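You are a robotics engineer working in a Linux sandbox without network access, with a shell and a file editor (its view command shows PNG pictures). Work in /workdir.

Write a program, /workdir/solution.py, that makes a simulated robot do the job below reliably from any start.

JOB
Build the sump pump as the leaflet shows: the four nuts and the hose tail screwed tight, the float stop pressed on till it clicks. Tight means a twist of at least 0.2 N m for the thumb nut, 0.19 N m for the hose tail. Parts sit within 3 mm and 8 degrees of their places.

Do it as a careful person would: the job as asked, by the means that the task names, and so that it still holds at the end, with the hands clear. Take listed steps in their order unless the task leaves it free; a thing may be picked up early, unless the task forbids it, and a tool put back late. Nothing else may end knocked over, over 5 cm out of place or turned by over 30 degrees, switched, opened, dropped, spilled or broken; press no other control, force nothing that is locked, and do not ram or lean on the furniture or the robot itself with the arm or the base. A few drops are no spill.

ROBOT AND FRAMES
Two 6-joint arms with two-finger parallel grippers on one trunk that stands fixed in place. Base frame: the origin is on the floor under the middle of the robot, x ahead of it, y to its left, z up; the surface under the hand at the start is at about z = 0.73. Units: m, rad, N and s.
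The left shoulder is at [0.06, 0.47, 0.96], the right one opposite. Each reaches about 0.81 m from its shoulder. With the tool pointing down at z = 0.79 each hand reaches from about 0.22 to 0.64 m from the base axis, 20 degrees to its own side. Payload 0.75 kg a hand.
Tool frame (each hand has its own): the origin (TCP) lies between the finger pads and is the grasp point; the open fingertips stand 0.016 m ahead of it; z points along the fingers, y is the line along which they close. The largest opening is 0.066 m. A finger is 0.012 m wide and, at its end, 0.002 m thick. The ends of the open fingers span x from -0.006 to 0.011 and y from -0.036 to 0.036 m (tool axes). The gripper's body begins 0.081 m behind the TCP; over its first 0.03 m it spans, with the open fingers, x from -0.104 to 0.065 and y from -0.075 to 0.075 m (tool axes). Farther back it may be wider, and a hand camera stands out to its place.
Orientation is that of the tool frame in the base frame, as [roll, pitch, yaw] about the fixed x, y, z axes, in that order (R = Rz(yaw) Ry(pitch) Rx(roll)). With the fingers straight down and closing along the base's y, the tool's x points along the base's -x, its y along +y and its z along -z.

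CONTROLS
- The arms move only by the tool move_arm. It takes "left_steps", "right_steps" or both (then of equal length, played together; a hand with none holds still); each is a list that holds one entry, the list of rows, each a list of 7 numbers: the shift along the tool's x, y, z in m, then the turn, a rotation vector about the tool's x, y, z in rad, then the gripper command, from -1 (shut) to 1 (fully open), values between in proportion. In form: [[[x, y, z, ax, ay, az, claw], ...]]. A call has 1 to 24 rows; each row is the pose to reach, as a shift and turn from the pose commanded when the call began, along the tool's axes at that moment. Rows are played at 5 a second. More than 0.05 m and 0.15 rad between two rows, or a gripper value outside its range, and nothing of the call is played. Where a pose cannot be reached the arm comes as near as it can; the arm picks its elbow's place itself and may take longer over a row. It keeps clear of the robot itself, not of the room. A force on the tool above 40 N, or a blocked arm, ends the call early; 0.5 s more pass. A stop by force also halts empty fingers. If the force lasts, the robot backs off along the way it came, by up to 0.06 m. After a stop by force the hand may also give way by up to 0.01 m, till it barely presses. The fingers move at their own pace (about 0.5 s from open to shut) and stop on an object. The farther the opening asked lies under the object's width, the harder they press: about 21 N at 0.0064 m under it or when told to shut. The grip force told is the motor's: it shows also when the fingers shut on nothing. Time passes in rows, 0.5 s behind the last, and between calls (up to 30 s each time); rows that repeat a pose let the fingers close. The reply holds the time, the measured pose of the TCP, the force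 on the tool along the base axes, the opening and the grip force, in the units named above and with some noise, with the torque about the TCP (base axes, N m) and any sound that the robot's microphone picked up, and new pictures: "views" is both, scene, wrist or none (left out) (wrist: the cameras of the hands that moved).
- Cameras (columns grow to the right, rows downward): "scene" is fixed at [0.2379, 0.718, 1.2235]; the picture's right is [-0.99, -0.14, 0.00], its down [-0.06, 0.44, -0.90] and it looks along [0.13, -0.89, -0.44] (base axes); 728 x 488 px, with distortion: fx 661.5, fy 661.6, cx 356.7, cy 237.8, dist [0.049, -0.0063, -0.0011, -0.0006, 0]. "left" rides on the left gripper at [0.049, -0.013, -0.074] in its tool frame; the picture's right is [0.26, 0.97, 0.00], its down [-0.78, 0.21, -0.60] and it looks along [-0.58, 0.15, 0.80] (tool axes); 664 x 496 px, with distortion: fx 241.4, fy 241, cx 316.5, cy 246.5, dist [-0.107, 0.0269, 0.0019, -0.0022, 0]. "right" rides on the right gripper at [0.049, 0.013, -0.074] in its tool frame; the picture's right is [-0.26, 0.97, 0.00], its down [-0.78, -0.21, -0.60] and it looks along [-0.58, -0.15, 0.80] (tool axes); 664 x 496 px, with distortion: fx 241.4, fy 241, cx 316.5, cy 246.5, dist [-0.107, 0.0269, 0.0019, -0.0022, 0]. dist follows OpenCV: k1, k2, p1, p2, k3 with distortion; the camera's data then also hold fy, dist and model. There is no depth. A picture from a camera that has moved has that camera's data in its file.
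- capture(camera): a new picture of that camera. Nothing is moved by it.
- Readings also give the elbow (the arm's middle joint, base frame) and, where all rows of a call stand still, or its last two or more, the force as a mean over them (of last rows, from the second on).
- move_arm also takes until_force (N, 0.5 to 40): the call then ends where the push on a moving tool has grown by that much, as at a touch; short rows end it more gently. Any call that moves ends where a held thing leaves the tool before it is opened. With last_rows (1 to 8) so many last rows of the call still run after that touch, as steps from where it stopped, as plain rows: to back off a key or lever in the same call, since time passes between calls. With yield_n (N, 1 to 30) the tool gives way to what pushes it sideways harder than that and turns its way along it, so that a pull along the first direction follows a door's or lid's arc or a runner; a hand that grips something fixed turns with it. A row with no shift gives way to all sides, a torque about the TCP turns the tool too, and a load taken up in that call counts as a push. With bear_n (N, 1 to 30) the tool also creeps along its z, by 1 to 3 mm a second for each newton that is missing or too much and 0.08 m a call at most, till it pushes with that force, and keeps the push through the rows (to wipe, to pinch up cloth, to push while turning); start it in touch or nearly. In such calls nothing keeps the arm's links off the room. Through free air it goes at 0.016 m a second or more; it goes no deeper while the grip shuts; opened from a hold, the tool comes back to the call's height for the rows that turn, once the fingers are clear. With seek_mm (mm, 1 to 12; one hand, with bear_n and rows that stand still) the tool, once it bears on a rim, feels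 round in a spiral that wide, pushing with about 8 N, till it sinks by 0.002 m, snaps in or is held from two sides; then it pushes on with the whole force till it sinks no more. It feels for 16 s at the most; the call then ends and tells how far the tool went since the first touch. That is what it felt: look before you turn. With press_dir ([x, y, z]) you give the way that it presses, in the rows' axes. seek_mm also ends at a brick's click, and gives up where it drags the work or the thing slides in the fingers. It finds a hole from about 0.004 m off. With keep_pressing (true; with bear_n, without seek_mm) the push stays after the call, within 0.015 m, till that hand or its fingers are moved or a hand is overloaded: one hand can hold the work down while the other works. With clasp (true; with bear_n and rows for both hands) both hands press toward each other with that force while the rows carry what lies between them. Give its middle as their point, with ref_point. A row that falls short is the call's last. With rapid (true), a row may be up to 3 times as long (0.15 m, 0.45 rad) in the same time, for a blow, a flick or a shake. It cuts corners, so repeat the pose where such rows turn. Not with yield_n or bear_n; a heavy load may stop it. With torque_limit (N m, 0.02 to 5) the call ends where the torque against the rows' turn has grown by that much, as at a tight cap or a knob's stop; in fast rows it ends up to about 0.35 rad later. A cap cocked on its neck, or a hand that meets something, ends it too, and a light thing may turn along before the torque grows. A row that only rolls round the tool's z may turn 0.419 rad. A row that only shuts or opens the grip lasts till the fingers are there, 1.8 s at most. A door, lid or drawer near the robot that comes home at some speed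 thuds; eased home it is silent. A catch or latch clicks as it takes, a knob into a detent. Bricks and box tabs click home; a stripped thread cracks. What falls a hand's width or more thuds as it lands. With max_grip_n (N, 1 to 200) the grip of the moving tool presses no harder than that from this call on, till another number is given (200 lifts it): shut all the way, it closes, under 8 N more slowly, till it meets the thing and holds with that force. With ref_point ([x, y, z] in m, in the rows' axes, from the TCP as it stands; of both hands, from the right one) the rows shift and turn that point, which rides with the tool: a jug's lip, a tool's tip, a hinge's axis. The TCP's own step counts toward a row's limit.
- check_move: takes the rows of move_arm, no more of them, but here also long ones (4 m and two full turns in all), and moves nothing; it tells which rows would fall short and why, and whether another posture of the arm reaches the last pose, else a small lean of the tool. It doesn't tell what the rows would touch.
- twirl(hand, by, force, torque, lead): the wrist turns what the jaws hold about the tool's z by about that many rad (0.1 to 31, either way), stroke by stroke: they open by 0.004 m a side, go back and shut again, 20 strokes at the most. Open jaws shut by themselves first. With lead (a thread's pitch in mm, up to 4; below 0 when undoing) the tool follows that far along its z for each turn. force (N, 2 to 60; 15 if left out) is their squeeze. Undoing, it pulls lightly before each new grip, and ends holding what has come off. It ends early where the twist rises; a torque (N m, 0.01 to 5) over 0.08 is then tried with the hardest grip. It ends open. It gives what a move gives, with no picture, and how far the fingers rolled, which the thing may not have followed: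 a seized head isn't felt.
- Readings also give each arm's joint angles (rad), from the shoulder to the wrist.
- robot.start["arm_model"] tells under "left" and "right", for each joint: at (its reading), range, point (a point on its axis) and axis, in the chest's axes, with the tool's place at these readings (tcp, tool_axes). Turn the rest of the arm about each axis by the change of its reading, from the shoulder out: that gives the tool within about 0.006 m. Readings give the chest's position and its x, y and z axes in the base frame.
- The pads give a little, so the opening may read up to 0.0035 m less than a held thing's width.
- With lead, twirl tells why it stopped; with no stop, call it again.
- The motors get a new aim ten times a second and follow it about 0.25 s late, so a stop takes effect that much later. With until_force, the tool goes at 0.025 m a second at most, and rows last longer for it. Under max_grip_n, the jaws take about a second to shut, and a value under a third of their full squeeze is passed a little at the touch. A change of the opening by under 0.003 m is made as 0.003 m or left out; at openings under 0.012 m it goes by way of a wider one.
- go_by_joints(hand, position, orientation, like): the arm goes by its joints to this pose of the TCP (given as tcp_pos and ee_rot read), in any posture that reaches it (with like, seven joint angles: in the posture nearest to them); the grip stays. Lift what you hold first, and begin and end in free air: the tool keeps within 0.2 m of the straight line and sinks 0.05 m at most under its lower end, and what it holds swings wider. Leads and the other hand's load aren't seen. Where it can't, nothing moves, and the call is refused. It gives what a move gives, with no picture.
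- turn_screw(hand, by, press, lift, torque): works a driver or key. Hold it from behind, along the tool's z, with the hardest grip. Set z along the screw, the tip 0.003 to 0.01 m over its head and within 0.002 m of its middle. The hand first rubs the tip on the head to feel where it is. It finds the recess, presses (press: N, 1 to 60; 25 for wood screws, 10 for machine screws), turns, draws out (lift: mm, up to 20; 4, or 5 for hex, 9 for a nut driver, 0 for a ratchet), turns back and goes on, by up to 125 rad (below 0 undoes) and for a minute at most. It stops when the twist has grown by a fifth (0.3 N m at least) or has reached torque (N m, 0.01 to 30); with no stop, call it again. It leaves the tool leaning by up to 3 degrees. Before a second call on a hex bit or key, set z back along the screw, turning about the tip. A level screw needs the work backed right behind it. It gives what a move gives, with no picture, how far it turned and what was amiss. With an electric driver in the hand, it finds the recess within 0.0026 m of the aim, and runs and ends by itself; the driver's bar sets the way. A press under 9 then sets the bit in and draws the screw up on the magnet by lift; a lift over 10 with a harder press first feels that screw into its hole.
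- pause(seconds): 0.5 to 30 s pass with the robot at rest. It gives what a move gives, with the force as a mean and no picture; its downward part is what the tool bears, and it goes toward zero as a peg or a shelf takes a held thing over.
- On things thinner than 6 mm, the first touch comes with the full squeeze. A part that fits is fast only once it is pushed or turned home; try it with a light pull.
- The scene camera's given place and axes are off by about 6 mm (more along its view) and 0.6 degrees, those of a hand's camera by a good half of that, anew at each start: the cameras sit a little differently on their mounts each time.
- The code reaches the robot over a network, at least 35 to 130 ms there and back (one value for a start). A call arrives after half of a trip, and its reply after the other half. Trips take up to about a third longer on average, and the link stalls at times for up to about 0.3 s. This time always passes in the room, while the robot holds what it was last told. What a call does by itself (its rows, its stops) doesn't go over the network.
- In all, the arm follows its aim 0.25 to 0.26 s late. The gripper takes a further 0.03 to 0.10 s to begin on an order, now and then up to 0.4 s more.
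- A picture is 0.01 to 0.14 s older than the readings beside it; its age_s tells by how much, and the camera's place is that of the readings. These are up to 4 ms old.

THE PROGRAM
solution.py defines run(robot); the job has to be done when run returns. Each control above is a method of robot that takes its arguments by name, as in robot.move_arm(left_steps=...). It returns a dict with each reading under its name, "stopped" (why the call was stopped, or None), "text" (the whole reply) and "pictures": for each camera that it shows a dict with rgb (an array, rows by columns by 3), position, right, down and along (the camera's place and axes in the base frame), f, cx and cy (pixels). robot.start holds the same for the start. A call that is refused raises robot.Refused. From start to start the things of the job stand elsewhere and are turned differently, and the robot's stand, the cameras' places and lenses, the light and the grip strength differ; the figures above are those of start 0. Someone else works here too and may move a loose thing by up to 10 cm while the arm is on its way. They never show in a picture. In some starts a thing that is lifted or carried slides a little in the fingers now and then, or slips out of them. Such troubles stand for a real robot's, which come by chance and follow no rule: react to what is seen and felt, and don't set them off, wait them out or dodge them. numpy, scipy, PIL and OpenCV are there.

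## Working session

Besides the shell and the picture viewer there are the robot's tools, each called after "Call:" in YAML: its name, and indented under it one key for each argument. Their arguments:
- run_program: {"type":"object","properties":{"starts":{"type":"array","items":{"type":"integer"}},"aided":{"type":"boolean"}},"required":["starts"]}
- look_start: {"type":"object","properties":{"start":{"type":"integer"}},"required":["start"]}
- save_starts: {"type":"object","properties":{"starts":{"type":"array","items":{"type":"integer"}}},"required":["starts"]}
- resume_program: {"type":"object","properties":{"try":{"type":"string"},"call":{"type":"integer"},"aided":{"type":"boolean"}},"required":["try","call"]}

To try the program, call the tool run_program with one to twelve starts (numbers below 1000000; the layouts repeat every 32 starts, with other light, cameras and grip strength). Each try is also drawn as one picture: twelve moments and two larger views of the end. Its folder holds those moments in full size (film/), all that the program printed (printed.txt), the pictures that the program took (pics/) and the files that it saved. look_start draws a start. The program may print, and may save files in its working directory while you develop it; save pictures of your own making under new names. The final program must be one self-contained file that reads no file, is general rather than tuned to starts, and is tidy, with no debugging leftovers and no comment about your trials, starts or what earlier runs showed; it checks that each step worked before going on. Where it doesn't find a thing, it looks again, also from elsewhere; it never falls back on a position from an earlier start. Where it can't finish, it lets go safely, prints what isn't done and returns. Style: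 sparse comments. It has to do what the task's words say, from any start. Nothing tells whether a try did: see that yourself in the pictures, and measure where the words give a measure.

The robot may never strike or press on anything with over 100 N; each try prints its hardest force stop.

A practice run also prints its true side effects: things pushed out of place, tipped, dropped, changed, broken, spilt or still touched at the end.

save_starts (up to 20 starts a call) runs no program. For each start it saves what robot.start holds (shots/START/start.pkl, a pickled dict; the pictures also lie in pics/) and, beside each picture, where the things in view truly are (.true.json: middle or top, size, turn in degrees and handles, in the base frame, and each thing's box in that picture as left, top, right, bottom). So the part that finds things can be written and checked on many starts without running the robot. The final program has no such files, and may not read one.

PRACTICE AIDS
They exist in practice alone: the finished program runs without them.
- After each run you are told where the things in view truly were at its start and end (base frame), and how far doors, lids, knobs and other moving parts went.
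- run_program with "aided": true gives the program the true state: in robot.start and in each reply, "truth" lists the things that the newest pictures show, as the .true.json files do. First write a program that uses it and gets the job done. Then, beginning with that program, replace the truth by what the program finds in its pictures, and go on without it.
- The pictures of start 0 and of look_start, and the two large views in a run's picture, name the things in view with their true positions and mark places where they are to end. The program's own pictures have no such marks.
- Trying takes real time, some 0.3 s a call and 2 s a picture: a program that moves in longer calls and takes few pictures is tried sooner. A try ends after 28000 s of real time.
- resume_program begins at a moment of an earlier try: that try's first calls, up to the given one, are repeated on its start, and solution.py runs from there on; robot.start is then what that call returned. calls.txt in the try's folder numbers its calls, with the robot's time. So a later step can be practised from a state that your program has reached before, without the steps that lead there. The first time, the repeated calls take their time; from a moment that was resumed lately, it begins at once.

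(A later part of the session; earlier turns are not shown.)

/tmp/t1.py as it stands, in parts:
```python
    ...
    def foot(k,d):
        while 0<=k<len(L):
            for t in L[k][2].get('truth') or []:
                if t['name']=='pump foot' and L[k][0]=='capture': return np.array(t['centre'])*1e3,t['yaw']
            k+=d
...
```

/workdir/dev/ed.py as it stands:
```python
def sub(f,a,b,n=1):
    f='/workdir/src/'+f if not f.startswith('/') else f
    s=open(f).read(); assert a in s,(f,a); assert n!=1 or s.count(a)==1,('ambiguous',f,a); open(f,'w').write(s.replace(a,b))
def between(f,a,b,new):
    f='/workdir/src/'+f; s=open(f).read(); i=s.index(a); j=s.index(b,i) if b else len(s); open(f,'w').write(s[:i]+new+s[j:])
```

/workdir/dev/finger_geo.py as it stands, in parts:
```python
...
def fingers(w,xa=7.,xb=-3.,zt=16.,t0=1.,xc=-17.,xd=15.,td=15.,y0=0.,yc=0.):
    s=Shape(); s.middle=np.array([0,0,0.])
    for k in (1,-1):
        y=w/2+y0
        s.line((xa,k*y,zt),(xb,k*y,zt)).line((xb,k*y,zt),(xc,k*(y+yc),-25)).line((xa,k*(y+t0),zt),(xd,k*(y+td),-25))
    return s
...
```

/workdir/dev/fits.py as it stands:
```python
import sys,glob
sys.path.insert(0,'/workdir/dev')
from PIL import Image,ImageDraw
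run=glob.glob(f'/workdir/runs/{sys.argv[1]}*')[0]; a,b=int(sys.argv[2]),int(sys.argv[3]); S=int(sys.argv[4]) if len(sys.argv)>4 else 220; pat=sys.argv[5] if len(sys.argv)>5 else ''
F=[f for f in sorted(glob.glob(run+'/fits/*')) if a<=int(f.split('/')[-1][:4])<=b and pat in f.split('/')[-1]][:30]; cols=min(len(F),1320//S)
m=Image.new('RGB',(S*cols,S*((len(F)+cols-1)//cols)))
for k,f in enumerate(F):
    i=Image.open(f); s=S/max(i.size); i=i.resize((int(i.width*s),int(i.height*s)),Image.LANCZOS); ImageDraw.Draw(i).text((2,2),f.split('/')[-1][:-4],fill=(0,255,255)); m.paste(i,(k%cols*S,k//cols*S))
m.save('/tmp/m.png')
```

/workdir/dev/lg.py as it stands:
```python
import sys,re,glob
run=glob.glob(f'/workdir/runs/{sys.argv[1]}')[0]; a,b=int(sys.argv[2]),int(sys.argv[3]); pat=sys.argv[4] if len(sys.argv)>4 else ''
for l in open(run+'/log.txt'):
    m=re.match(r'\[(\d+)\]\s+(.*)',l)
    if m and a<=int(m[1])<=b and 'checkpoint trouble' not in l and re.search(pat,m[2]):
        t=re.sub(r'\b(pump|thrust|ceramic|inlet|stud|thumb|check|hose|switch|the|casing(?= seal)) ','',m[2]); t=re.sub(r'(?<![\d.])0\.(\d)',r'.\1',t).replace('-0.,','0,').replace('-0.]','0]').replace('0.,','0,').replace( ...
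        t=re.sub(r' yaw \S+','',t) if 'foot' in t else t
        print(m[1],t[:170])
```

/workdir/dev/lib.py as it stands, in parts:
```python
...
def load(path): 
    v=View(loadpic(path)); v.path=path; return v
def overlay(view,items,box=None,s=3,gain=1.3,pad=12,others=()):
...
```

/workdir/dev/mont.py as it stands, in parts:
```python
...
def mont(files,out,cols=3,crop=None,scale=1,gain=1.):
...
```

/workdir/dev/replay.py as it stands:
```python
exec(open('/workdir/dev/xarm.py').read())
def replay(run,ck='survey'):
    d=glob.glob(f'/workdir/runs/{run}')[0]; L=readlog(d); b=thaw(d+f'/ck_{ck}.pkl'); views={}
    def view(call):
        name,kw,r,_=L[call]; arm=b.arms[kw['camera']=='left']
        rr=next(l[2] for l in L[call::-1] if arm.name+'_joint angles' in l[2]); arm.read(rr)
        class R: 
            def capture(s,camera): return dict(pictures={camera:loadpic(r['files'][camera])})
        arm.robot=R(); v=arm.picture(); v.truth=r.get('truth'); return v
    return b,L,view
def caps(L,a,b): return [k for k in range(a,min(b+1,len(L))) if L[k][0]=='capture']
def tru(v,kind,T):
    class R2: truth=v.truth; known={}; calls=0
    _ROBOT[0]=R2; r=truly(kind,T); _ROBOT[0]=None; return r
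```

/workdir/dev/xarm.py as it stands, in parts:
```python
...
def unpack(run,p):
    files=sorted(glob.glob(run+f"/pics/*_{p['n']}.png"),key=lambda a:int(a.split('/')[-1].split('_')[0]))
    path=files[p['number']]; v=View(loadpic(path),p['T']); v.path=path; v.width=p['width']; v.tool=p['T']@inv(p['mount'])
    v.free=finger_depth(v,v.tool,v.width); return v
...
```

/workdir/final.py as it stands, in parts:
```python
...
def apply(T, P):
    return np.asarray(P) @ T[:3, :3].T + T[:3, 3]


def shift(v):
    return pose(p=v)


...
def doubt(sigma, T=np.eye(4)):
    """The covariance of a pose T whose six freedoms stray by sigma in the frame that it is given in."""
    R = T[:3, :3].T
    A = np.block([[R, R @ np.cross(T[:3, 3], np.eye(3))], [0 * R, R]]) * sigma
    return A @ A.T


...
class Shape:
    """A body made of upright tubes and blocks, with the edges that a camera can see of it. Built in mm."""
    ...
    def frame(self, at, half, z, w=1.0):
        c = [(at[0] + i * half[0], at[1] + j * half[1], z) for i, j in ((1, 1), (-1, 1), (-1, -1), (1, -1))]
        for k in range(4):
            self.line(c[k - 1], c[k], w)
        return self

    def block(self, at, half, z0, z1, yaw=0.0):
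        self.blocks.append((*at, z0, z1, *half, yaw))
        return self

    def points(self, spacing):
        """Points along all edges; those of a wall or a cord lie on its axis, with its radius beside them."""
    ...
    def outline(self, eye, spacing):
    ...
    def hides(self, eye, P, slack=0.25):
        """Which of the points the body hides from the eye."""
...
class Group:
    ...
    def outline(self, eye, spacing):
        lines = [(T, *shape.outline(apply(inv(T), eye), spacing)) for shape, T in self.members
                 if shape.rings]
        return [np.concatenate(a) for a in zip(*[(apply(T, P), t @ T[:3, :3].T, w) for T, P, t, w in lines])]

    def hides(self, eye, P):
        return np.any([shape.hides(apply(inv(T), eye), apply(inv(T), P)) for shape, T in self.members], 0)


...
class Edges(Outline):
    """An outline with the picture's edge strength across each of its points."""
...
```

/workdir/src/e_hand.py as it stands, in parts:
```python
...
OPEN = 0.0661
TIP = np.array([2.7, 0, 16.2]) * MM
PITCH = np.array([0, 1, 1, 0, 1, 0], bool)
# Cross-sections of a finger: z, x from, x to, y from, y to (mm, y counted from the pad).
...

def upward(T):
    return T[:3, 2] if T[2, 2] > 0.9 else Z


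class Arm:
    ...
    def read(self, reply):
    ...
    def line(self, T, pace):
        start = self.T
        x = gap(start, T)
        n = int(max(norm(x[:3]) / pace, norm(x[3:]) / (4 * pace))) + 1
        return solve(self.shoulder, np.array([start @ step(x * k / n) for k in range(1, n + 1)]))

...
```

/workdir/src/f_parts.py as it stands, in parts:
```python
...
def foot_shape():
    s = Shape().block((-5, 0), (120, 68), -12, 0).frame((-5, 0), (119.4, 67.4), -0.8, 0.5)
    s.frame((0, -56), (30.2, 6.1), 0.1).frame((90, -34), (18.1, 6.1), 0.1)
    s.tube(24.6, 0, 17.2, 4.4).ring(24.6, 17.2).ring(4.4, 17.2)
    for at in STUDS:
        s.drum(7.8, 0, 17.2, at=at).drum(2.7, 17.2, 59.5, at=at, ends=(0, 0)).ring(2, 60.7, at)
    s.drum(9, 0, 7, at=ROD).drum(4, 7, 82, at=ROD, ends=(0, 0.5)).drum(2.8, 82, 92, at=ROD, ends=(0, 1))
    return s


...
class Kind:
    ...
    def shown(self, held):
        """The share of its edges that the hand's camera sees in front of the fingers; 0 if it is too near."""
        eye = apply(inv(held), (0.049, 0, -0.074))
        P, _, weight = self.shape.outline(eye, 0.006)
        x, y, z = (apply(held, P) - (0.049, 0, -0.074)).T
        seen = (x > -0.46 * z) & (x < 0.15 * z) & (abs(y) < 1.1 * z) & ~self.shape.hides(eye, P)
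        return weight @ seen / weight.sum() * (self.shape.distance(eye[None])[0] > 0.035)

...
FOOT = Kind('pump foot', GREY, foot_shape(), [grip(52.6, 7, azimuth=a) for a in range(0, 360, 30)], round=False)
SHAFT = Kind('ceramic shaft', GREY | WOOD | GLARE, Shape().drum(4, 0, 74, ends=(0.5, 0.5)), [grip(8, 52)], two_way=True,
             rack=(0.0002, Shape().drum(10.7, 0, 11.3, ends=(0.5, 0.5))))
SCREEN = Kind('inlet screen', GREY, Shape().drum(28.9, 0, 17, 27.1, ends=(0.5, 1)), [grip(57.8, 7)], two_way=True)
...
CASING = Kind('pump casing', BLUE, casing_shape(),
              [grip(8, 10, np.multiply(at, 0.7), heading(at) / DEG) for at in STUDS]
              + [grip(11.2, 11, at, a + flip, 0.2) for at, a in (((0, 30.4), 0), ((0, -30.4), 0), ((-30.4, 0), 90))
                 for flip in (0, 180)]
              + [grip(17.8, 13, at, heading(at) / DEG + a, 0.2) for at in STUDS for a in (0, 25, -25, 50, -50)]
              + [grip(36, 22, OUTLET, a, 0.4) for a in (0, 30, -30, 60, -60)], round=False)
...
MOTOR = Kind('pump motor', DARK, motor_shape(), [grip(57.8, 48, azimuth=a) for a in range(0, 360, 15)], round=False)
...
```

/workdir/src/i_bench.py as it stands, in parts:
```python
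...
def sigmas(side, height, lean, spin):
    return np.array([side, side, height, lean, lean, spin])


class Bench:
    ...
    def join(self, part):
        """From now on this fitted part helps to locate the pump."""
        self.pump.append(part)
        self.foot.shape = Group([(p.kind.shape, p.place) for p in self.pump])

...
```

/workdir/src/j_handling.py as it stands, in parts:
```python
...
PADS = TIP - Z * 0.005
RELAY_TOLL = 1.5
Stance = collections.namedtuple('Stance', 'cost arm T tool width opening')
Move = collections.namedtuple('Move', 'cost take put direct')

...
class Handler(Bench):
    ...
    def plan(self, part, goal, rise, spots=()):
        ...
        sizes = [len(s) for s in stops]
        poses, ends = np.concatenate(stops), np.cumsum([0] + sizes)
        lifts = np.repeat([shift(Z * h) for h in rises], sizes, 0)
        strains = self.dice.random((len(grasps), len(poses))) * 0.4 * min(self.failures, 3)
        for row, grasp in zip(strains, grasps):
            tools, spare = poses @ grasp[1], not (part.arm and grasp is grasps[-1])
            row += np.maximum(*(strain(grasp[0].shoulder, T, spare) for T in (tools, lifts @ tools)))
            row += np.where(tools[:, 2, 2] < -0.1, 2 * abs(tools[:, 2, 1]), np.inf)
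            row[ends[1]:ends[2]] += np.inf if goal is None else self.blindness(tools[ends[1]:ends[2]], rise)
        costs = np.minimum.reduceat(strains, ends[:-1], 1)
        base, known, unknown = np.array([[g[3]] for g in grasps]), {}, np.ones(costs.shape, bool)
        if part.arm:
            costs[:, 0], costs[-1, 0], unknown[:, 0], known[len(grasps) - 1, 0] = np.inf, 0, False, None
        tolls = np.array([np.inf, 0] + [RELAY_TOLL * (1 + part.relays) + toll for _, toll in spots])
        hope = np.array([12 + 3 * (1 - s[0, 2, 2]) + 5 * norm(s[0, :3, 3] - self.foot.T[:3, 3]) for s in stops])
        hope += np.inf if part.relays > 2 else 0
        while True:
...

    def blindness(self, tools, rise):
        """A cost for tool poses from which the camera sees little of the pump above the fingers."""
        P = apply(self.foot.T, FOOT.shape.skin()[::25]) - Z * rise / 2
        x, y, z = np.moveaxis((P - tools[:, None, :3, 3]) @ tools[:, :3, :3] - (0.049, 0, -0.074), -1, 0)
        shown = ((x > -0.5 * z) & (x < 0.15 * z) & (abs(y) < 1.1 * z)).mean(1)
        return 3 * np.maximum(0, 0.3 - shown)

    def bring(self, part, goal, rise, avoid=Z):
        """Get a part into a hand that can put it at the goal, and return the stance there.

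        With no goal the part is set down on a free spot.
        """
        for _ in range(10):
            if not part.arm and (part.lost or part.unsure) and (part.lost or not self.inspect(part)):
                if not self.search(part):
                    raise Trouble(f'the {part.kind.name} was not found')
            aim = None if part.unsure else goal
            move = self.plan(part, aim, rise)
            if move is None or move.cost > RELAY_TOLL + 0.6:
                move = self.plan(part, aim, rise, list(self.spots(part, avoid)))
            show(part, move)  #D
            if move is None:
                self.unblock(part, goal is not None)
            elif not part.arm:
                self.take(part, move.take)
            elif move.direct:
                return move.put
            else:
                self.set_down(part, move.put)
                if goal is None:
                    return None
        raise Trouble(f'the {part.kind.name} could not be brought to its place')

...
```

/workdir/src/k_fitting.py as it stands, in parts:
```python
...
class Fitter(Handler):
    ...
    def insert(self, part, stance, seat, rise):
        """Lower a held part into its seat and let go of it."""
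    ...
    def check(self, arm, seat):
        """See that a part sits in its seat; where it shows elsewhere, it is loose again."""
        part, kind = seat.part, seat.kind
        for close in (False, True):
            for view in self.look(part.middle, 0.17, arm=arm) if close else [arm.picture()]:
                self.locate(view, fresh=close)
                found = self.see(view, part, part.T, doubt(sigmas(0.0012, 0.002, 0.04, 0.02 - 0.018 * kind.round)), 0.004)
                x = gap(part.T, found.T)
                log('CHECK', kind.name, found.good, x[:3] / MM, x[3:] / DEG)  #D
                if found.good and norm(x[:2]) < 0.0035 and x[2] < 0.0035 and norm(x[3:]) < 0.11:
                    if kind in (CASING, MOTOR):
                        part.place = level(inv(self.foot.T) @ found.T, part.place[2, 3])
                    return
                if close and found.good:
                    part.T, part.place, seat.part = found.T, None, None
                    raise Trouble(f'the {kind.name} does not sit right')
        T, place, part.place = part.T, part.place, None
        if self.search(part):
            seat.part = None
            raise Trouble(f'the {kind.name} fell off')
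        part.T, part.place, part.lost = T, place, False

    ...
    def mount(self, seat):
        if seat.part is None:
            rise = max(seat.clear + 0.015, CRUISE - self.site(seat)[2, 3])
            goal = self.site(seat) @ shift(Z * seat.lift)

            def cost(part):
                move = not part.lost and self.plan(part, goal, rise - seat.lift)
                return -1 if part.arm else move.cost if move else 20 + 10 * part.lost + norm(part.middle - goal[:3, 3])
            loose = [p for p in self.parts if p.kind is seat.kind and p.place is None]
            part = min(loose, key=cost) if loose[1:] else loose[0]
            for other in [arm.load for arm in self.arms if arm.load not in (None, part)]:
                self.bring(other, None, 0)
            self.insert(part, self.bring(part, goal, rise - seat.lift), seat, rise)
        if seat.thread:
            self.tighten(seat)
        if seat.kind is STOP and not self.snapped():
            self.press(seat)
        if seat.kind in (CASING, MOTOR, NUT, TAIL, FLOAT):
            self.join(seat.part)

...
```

View /tmp/m.png

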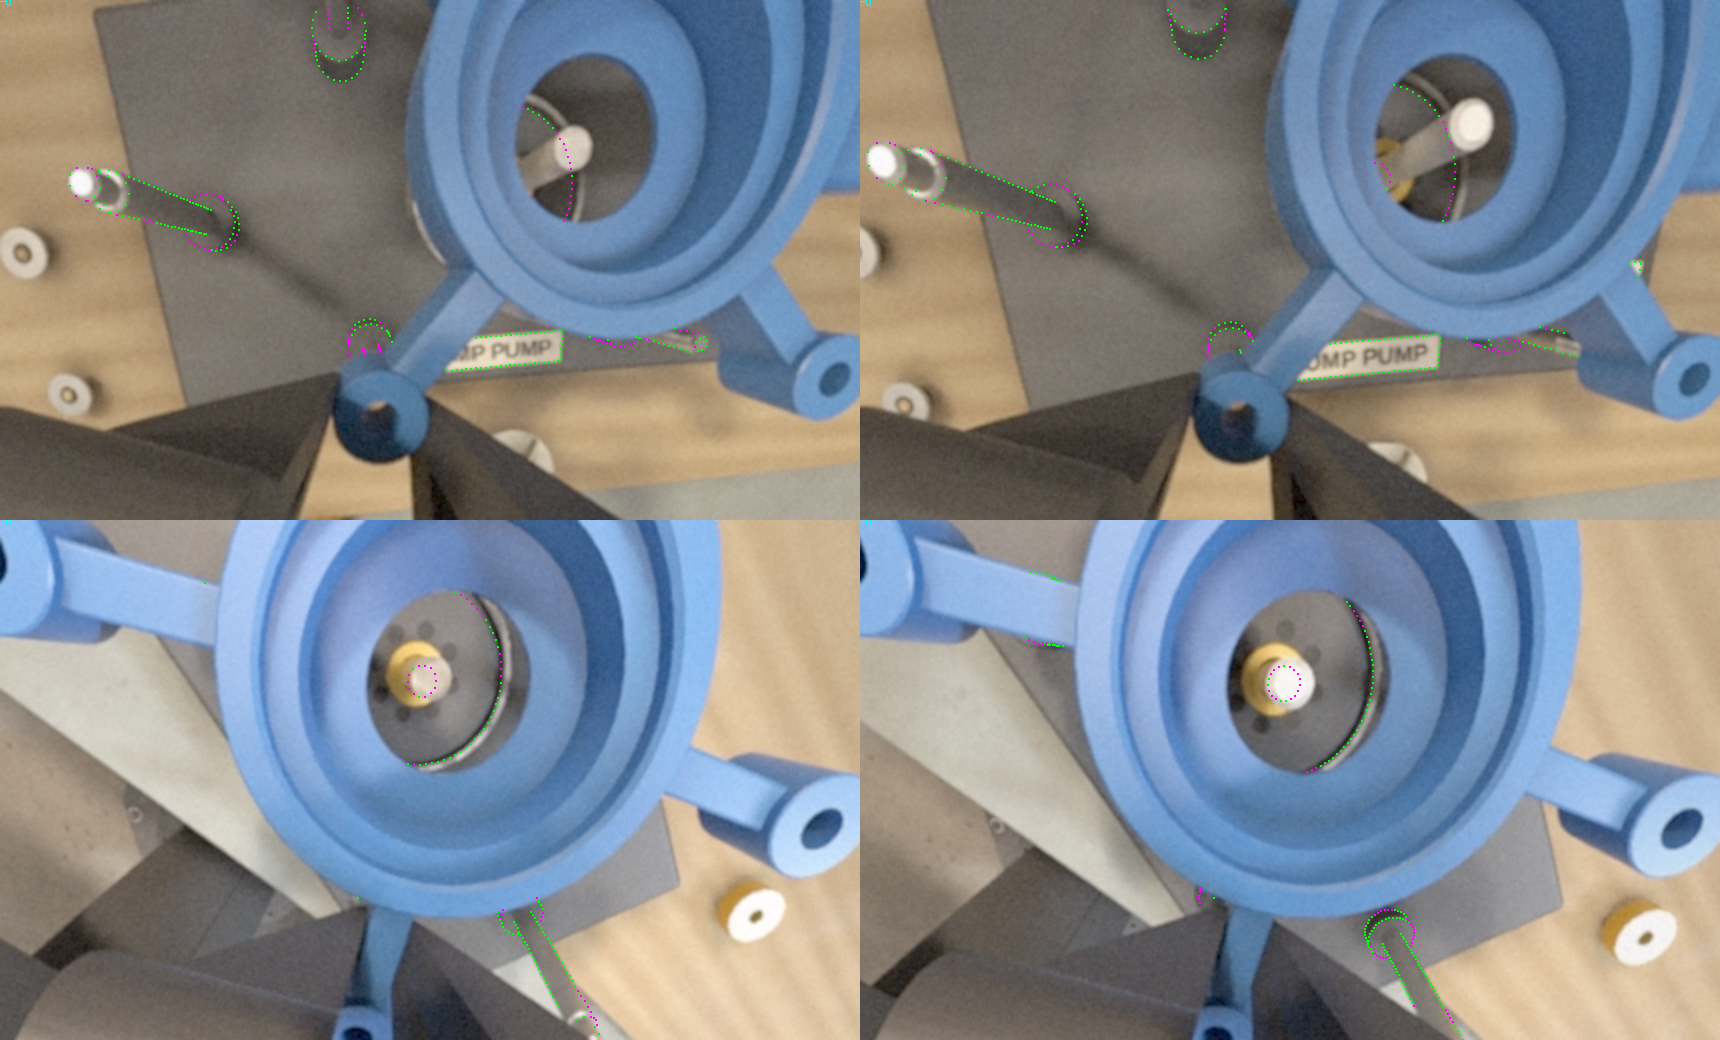

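```bash
cd /workdir; export OMP_NUM_THREADS=1 OPENBLAS_NUM_THREADS=1; cat >> dev/replay.py <<'E'
def fitsof(run,a,b,kind=None):
    d=glob.glob(f'/workdir/runs/{run}')[0]; f=open(d+'/fits.pkl','rb'); out=[]
    while True:
        try: r=pickle.load(f)
        except EOFError: return out
        if a<=r['call']<=b and kind in(None,r['kind']): out.append(r)
E
cat > /tmp/v2.py <<'E'
exec(open('/workdir/dev/replay.py').read())
V=[]
for s in (34,36,40,43,45,47,55,56,61):
    run=f'041_start{s}'; R=fitsof(run,0,135,'pump foot')
    for r in R[::3][:4]:
        v=unpack(f'/workdir/runs/{run}',r); V.append((v,r['P']))
print(len(V))
# residuals of straight edges: top and bottom, by side and by whether the side faces the eye
out={}
for v,T in V:
    eye=apply(inv(T),v.T[:3,3])/MM
    for name,a,b,n in (('+x',(115,-62),(115,62),(1,0)),('-x',(-125,-62),(-125,62),(-1,0)),('+y',(-119,68),(109,68),(0,1)),('-y',(-119,-68),(109,-68),(0,-1))):
        slope=((eye[:2]-a)@n)/eye[2]
        for z in (0,-12):
            if z and slope<0.05: continue
            sh=Shape().line((*a,z),(*b,z)); e=Edges(v,sh,T,7)
            if len(e.P)<15: continue
            k=e.peak.argmax(1); d=e.where[range(len(k)),k]; g=e.J[:,:2]@n*MM
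            out.setdefault((name,z),[]).append((slope,np.median(d/g),np.median(e.peak.max(1)),np.median(abs(g))))
for k,L in out.items():
    print(k,' '.join(f'{s:.2f}:{d:.1f}({p:.1f})' for s,d,p,g in sorted(L)))
v,T=V[1]; v2,T2=V[9]
sh=Shape().frame((-5,0),(120,68),0).frame((-5,0),(120,68),-12).block((-5,0),(120,68),-12,0)
mont([overlay(v,[(sh,T)],s=2,gain=1.6),overlay(v2,[(sh,T2)],s=2,gain=1.6)],'/tmp/m.png',2)
E
python3 /tmp/v2.py
```

```text
27
('+x', 0) -1.55:-3.0(1.0) -1.52:-2.9(0.9) -1.33:-2.8(1.0) -1.19:-2.1(0.9) -1.18:-2.7(1.0) -1.06:-2.5(0.9) -1.05:-2.3(0.9) -1.03:-2.5(0.9) -0.93:-2.2(0.9) -0.81:-2.0(1.0) -0.78:-1.6(1.0) -0.78:-1.7(0.9) -0.77:-1.8(0.9) -0.77:-1.6(0.9) -0.72:-1.3(0.9) -0.69:-1.7(0.9) -0.63:-1.4(0.9) -0.62:-0.9(0.9) -0.62:-1.4(0.9) -0.46:-1.1(0.9) -0.43:-1.1(0.9) -0.40:-1.4(0.9) -0.38:-1.2(0.9)
('-x', 0) -1.46:-3.1(0.9) -1.38:-2.8(0.9) -1.24:-3.0(1.0) -1.22:-2.7(1.0) -1.10:-2.5(0.9) -0.96:-2.4(0.9) -0.96:-2.1(1.0) -0.94:-2.1(1.0) -0.92:-1.8(0.9) -0.90:-3.6(1.0) -0.81:-2.3(0.9) -0.67:-1.6(0.5) -0.67:-1.7(0.9) -0.67:-1.6(1.0) -0.66:-1.7(1.0) -0.66:-1.7(0.9) -0.54:-1.6(1.0) -0.51:-1.1(0.9) -0.50:-1.3(0.9) -0.49:-1.0(0.9)
('+y', 0) -1.30:-2.9(1.0) -1.01:-2.2(1.0) -0.97:-2.4(1.0) -0.89:-2.3(1.0) -0.89:-2.3(1.0) -0.81:-2.0(1.0) -0.75:-1.8(0.9) -0.75:-1.9(0.9) -0.72:-1.7(0.9) -0.69:-1.9(0.9) -0.69:-1.8(0.9) -0.69:-1.8(0.9) -0.66:-1.9(0.9) -0.65:-2.0(0.9) -0.64:-1.9(0.9) -0.64:-1.9(1.0) -0.64:-1.6(1.0) -0.49:-1.4(0.9) -0.36:-1.1(0.9) -0.29:-0.9(0.9) -0.21:-0.7(0.9) -0.20:-0.6(0.9) -0.15:-0.5(0.9) -0.12:-1.9(0.9) -0.08:-0.3(0.9) 0.06:1.7(0.9) 0.07:0.3(0.9)
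('-y', 0) -0.99:-2.3(0.9) -0.97:-2.2(1.0) -0.82:-2.3(0.9) -0.80:-1.9(0.9) -0.67:-1.6(0.9) -0.65:-1.6(0.9) -0.57:-1.6(0.9) -0.53:-1.5(0.9) -0.36:-1.1(1.0) -0.31:-0.9(1.0) -0.23:-0.7(1.0) -0.20:-0.6(0.9) -0.18:-0.5(1.0) -0.18:-0.5(0.9) -0.17:-0.6(0.9) -0.17:-0.5(0.9) -0.15:-0.6(0.9) -0.11:-0.3(0.9) -0.10:-0.3(0.9) -0.06:-0.2(0.9) -0.05:-0.1(0.9) -0.04:-0.0(0.9) -0.02:-0.0(0.8) 0.00:-0.1(0.9) 0.01:-0.0(0.9) 0.10:0.4(0.9)
('+y', -12) 0.06:1.1(0.9) 0.07:-0.5(0.9)
('-y', -12) 0.10:-0.8(0.9)
```

View /tmp/m.png

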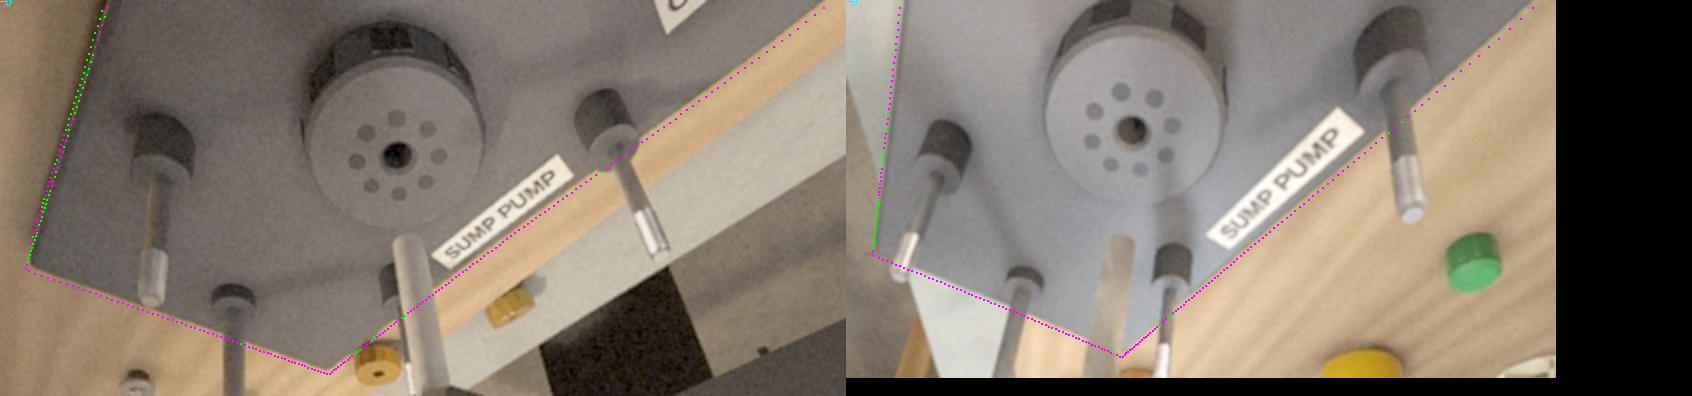

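```bash
cd /workdir; export OMP_NUM_THREADS=1 OPENBLAS_NUM_THREADS=1; cat > /tmp/e2.py <<'E'
import sys; sys.path.insert(0,'/workdir/dev')
from ed import *
sub('f_parts.py','''    s = Shape().block((-5, 0), (120, 68), -12, 0).frame((-5, 0), (119.4, 67.4), -0.8, 0.5)
''','''    s = Shape().block((-5, 0), (120, 68), -12, -2.1).block((-5, 0), (114, 62), -12, 0)
    s.frame((-5, 0), (119.85, 67.85), -2.15, 0.6)
''')
sub('e_hand.py','''TIP = np.array([2.7, 0, 16.2]) * MM
''','''TIP, EYE = np.array([2.7, 0, 16.2]) * MM, np.array([49, 0, -74]) * MM
''')
sub('e_hand.py','''def upward(T):''','''def ahead(P):
    """Which points, given in the tool's frame, the hand's camera has in view in front of the fingers."""
    x, y, z = np.moveaxis(P - EYE, -1, 0)
    return (x > -0.48 * z) & (x < 0.15 * z) & (abs(y) < 1.1 * z)


def upward(T):''')
sub('f_parts.py','''        eye = apply(inv(held), (0.049, 0, -0.074))
        P, _, weight = self.shape.outline(eye, 0.006)
        x, y, z = (apply(held, P) - (0.049, 0, -0.074)).T
        seen = (x > -0.46 * z) & (x < 0.15 * z) & (abs(y) < 1.1 * z) & ~self.shape.hides(eye, P)
''','''        eye = apply(inv(held), EYE)
        P, _, weight = self.shape.outline(eye, 0.006)
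        seen = ahead(apply(held, P)) & ~self.shape.hides(eye, P)
''')
between('j_handling.py','    def blindness(self, tools, rise):','    def bring(','''    def blindness(self, tools, rise, load=None):
        """A cost for tool poses from which the camera sees little of the pump past the fingers and their load."""
        P = (apply(self.foot.T, LANDMARKS) - Z * rise / 2 - tools[:, None, :3, 3]) @ tools[:, :3, :3]
        shown = ahead(P)
        if load:
            shape, hold = load
            shown[shown] = ~shape.hides(apply(hold, EYE), apply(hold, P[shown]))
        return np.interp(shown.mean(1), (0, 0.05, 0.15, 0.3), (8, 3, 0.5, 0))

''')
sub('j_handling.py','''self.blindness(tools[ends[1]:ends[2]], rise)''','''self.blindness(tools[ends[1]:ends[2]], rise, (kind.shape, grasp[1]))''')
sub('j_handling.py','''RELAY_TOLL = 1.5
''','''RELAY_TOLL = 1.5
LANDMARKS = FOOT.shape.points(24)[0]
''')
E
python3 /tmp/e2.py; cat > /tmp/v3.py <<'E'
exec(open('/workdir/dev/replay.py').read())
import re
print(len(LANDMARKS))
for s in (34,36,40,43,44,45,47,55,56,61):
    run=f'041_start{s}'; R=fitsof(run,0,620); seen={}
    for c,r in zip(R,R[1:]):
        if r['kind']=='pump foot' and c['kind'] in('pump casing','pump motor') and c['call']==r['call'] and r['width']<0.06 and c['P'][2,3]>0.8:
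            k=KINDS[c['kind']]; seen[k]=seen.get(k,0)+1
            if seen[k] not in(1,3): continue
            v=unpack(f'/workdir/runs/{run}',r); tool=v.tool; hold=inv(c['P'])@tool
            P=apply(inv(tool)@r['P'],LANDMARKS); sh=ahead(P); a=sh.mean(); sh[sh]=~k.shape.hides(apply(hold,EYE),apply(hold,P[sh]))
            oth=[(k.shape,c['P']),(SCREEN.shape,r['P']),(SHAFT.shape,r['P']@shift(Z*.0035))]+[(CASING.shape,r['P']@shift(Z*.0172))]*(k is MOTOR)
            f=fit([v],FOOT.shape,r['P'],doubt(sigmas(.005,.003,.012,.03)),(4,2.5,1.5,1,1),others=oth)
            print(s,k.name[5:],'%.2f %.2f'%(a,sh.mean()),'score %.2f>%.2f'%(r['score'],f.score),int(f.count),'sd',np.sqrt(np.diag(f.cov))[[0,1,2,5]]*1e3,'moved',gap(r['P'],f.T)[[0,1,2,5]]*1e3)
E
python3 /tmp/v3.py
```

```text
210
34 casing 0.50 0.29 score 0.59>0.64 340 sd [0.1  0.08 0.23 1.15] moved [ 0.08 -0.08 -0.27  0.39]
34 casing 0.47 0.23 score 0.66>0.71 491 sd [0.08 0.06 0.19 0.71] moved [-0.04 -0.04 -0.42  0.85]
34 motor 0.79 0.44 score 0.78>0.83 308 sd [0.13 0.08 0.25 1.18] moved [ 0.13 -0.03  0.04 -0.18]
34 motor 0.76 0.48 score 0.74>0.83 340 sd [0.1  0.06 0.19 0.94] moved [0.12 0.01 0.09 0.09]
36 casing 0.52 0.27 score 0.66>0.72 296 sd [0.11 0.08 0.24 1.5 ] moved [ 0.04 -0.06 -0.11  0.06]
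36 casing 0.47 0.25 score 0.65>0.72 240 sd [0.1  0.08 0.23 1.7 ] moved [ 0.08  0.06  0.08 -0.09]
36 motor 0.59 0.10 score 0.68>0.72 106 sd [0.21 0.12 0.37 2.19] moved [ 0.29  0.21 -0.56  2.06]
36 motor 0.68 0.12 score 0.69>0.64 133 sd [0.22 0.12 0.42 2.5 ] moved [ 0.84 -0.38 -0.36 -7.25]
40 casing 0.63 0.18 score 0.59>0.65 223 sd [0.12 0.11 0.17 1.28] moved [-0.75  1.23 -0.99 15.35]
40 casing 0.60 0.16 score 0.66>0.62 326 sd [0.11 0.08 0.11 0.83] moved [-0.09 -0.13 -0.65  3.39]
40 motor 0.61 0.29 score 0.75>0.91 234 sd [0.15 0.08 0.34 1.16] moved [-0.1  -0.01 -0.14 -0.06]
40 motor 0.58 0.30 score 0.76>0.92 241 sd [0.13 0.07 0.26 1.05] moved [-0.18  0.01 -0.21 -0.94]
43 casing 0.61 0.19 score 0.48>0.64 171 sd [0.22 0.16 0.55 1.92] moved [ 0.1  -0.86  2.14 -4.39]
43 casing 0.59 0.18 score 0.61>0.68 280 sd [0.13 0.08 0.31 1.06] moved [1.2  0.31 3.3  3.94]
43 motor 0.68 0.28 score 0.71>0.87 152 sd [0.18 0.12 0.41 1.72] moved [-0.13 -0.41 -0.22  1.64]
43 motor 0.55 0.28 score 0.66>0.85 157 sd [0.13 0.1  0.26 1.39] moved [-0.12 -0.69 -0.45  1.94]
44 casing 0.20 0.01 score 0.19>0.18 41 sd [ 0.74  1.19  1.61 10.06] moved [ -0.42   1.64  -0.75 -20.51]
44 casing 0.19 0.01 score 0.09>0.12 34 sd [ 1.11  1.83  2.17 10.63] moved [-0.78 -1.61 -0.14 -3.03]
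45 casing 0.67 0.30 score 0.62>0.65 260 sd [0.17 0.12 0.28 2.02] moved [0.31 0.34 0.42 1.63]
45 casing 0.63 0.21 score 0.65>0.70 261 sd [0.14 0.11 0.24 1.93] moved [0.06 0.28 0.2  2.92]
45 motor 0.64 0.22 score 0.68>0.66 101 sd [0.34 0.12 0.4  2.58] moved [-0.19 -0.17 -0.24  0.32]
45 motor 0.62 0.17 score 0.72>0.71 89 sd [0.28 0.14 0.43 3.02] moved [-0.19 -0.03 -0.57 -2.15]
47 casing 0.76 0.51 score 0.60>0.65 355 sd [0.09 0.1  0.28 1.28] moved [-0.08 -0.06 -0.28  2.45]
47 casing 0.69 0.45 score 0.62>0.69 349 sd [0.08 0.08 0.16 1.02] moved [-0.03 -0.04 -0.28  1.32]
55 casing 0.63 0.48 score 0.59>0.66 403 sd [0.09 0.08 0.2  1.03] moved [-0.01  0.09  0.05  0.09]
55 casing 0.56 0.35 score 0.54>0.63 364 sd [0.09 0.08 0.18 1.01] moved [ 0.01  0.12 -0.01  0.08]
55 motor 0.62 0.20 score 0.76>0.88 92 sd [0.19 0.21 0.57 2.58] moved [-0.03 -0.04  0.13  0.17]
55 motor 0.58 0.19 score 0.73>0.88 99 sd [0.25 0.14 0.39 2.22] moved [ 0.04 -0.18 -0.27  0.07]
56 casing 0.50 0.31 score 0.67>0.72 300 sd [0.11 0.08 0.3  1.06] moved [-0.11 -0.12 -0.94  2.15]
56 casing 0.50 0.27 score 0.64>0.70 326 sd [0.1  0.08 0.26 1.03] moved [ 0.02 -0.06 -0.38  1.41]
61 casing 0.74 0.48 score 0.58>0.65 336 sd [0.08 0.08 0.23 1.04] moved [-0.07 -0.01 -0.08  0.34]
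61 casing 0.69 0.44 score 0.61>0.67 326 sd [0.08 0.07 0.17 1.03] moved [ 0.02  0.01 -0.04 -0.14]
61 motor 0.72 0.37 score 0.75>0.84 322 sd [0.17 0.07 0.27 1.02] moved [-0.01 -0.06  0.16  0.93]
61 motor 0.68 0.36 score 0.74>0.86 349 sd [0.12 0.06 0.21 0.8 ] moved [ 0.06 -0.01  0.27  0.29]
```

```bash
cd /workdir; export OMP_NUM_THREADS=1 OPENBLAS_NUM_THREADS=1; cat > /tmp/e3.py <<'E'
import sys; sys.path.insert(0,'/workdir/dev')
from ed import *
sub('j_handling.py','(0, 0.05, 0.15, 0.3), (8, 3, 0.5, 0)','(0, 0.05, 0.18, 0.32), (8, 3, 0.7, 0)')
sub('k_fitting.py','if kind in (CASING, MOTOR):\n                        part.place','if kind in (SCREEN, CASING, MOTOR):\n                        part.place')
sub('k_fitting.py','if seat.kind in (CASING, MOTOR, NUT, TAIL, FLOAT):','if seat.kind in (SCREEN, CASING, MOTOR, NUT, TAIL, FLOAT):')
E
python3 /tmp/e3.py; python3 dev/lg.py 041_start37 126 170 | cut -c1-140 | grep -v "lower" | head -60; python3 dev/fits.py 041_start37 126 165 220 bush
```

```text
127 see bush .66 55 col .94 [.3,-.5,-.9] [.1,.1,0.] e -1.9,-.3,-1.5 tilt .1/0
130 see bush .63 78 col .86 [-.3,-.1,.4] [.6,.5,0] e -1.8,-.5,-1.1 tilt .9/0
133 at [-.5,-6.1,-9.2]
134 grip .00 16.80 25.20
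138 TROUBLE fingers missed bush
143 found bush .67 [598.6,-329.5,744.2] .19 False e -2.4,-.5,-1.8 tilt .2/0
143 PLAN bush 1.6 direct take right 1.3 at [598.7,-329.5,739.7] grasp 0 lean 0 w 17 put right .2 at [451.2,-182.,771.2] grasp 0 lean 1 w 17
146 see bush .68 54 col .94 [.2,0,0] [.1,-.1,0] e -2.4,-.3,-1.9 tilt .2/0
149 see bush .62 78 col .88 [-.2,0,.6] [.5,.3,0.] e -2.3,-.5,-1.3 tilt .4/0
152 at [-.2,-1.2,-1.7]
153 grip 15.60 16.80 32.50
155 see bush .33 49 col .74 [-1.,-.9,-.2] [-.4,1.,-.1] e 2.4,-1.5,-2.4 tilt 1.1/1
155 see bush .58 51 col .47 [-8.2,-.5,-3.6] [.8,69.6,.5] e 2.0,-4.6,-8.7 tilt 69.7/1
155 PLAN bush 1.3 direct take - put right 1.3 at [451.2,-182.,771.2] grasp 69 lean 69 w 16
158 see bush .53 47 col .38 [0,.5,1.] [1.,-.5,.1] e 5.1,-7.9,-4.4 tilt 2.2/70
158 see foot .63 183 col .94 [1.5,.2,.1] [.1,.4,.3] e -1.8,-3.7,.1 tilt .4/0
158 see shaft .70 42 col .98 [.1,0,-.1] [1.,-.2,0.] e -2.4,-3.6,-.6 tilt 1.1/0
158 TROUBLE right arm cannot reach a pose
158 PLAN bush 2.1 direct take - put right 2.1 at [451.,-183.4,771.3] grasp 69 lean 70 w 16
160 see bush .49 51 col .40 [.4,.1,0.] [-.7,-.4,.2] e 4.6,-8.1,-4.0 tilt 1.3/71
160 see foot .65 368 col .95 [.2,-.1,.5] [-.1,.4,0.] e -1.7,-3.8,.5 tilt .4/0
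160 see shaft .73 79 col .99 [.1,0,0.] [-.5,.1,0.] e -1.5,-4.0,-.0 tilt .8/0
163 see bush .30 41 col .33 [.3,-.2,.2] [0,-1.4,-.1] e 5.1,-8.6,-4.0 tilt .8/69
163 see bush .54 64 col .92 [12.8,1.1,12.2] [-9.6,-88.8,6.] e 13.3,-7.2,3.4 tilt 88.5/69
163 see foot .66 436 col .96 [0,-.2,.2] [-.1,0,-.3] e -1.8,-3.8,.7 tilt .5/0
163 see shaft .75 69 col .99 [.3,0,.1] [0,.1,0] e -1.6,-4.2,.3 tilt .9/0
163 TROUBLE bush has to be aimed anew
164 PLAN bush .2 direct take - put right .2 at [451.2,-183.7,771.9] grasp 21 lean 21 w 16
167 see bush .58 62 col .92 [-.1,.2,.3] [.2,.4,0.] e 2.4,-2.8,-14.6 tilt 1.5/21
167 see foot .72 431 col .96 [-2.1,.5,.3] [-.3,.4,.1] e -1.3,-1.7,.3 tilt .5/0
167 see shaft .50 15 col .99 [0,-.1,0] [.1,-.1,0.] e -1.4,-1.6,-.3 tilt .3/0
170 see bush .59 62 col .94 [0,-.2,.3] [-.3,-.1,0] e 2.1,-3.1,-14.9 tilt .9/20
170 see foot .76 293 col .96 [.4,-.5,.1] [0,-.1,-.1] e -1.7,-2.0,.4 tilt .4/0
170 see shaft .26 5 col .58 [-.1,.1,0.] [-.2,-.2,0.] e -1.3,-1.9,-.2 tilt 1.0/0
```

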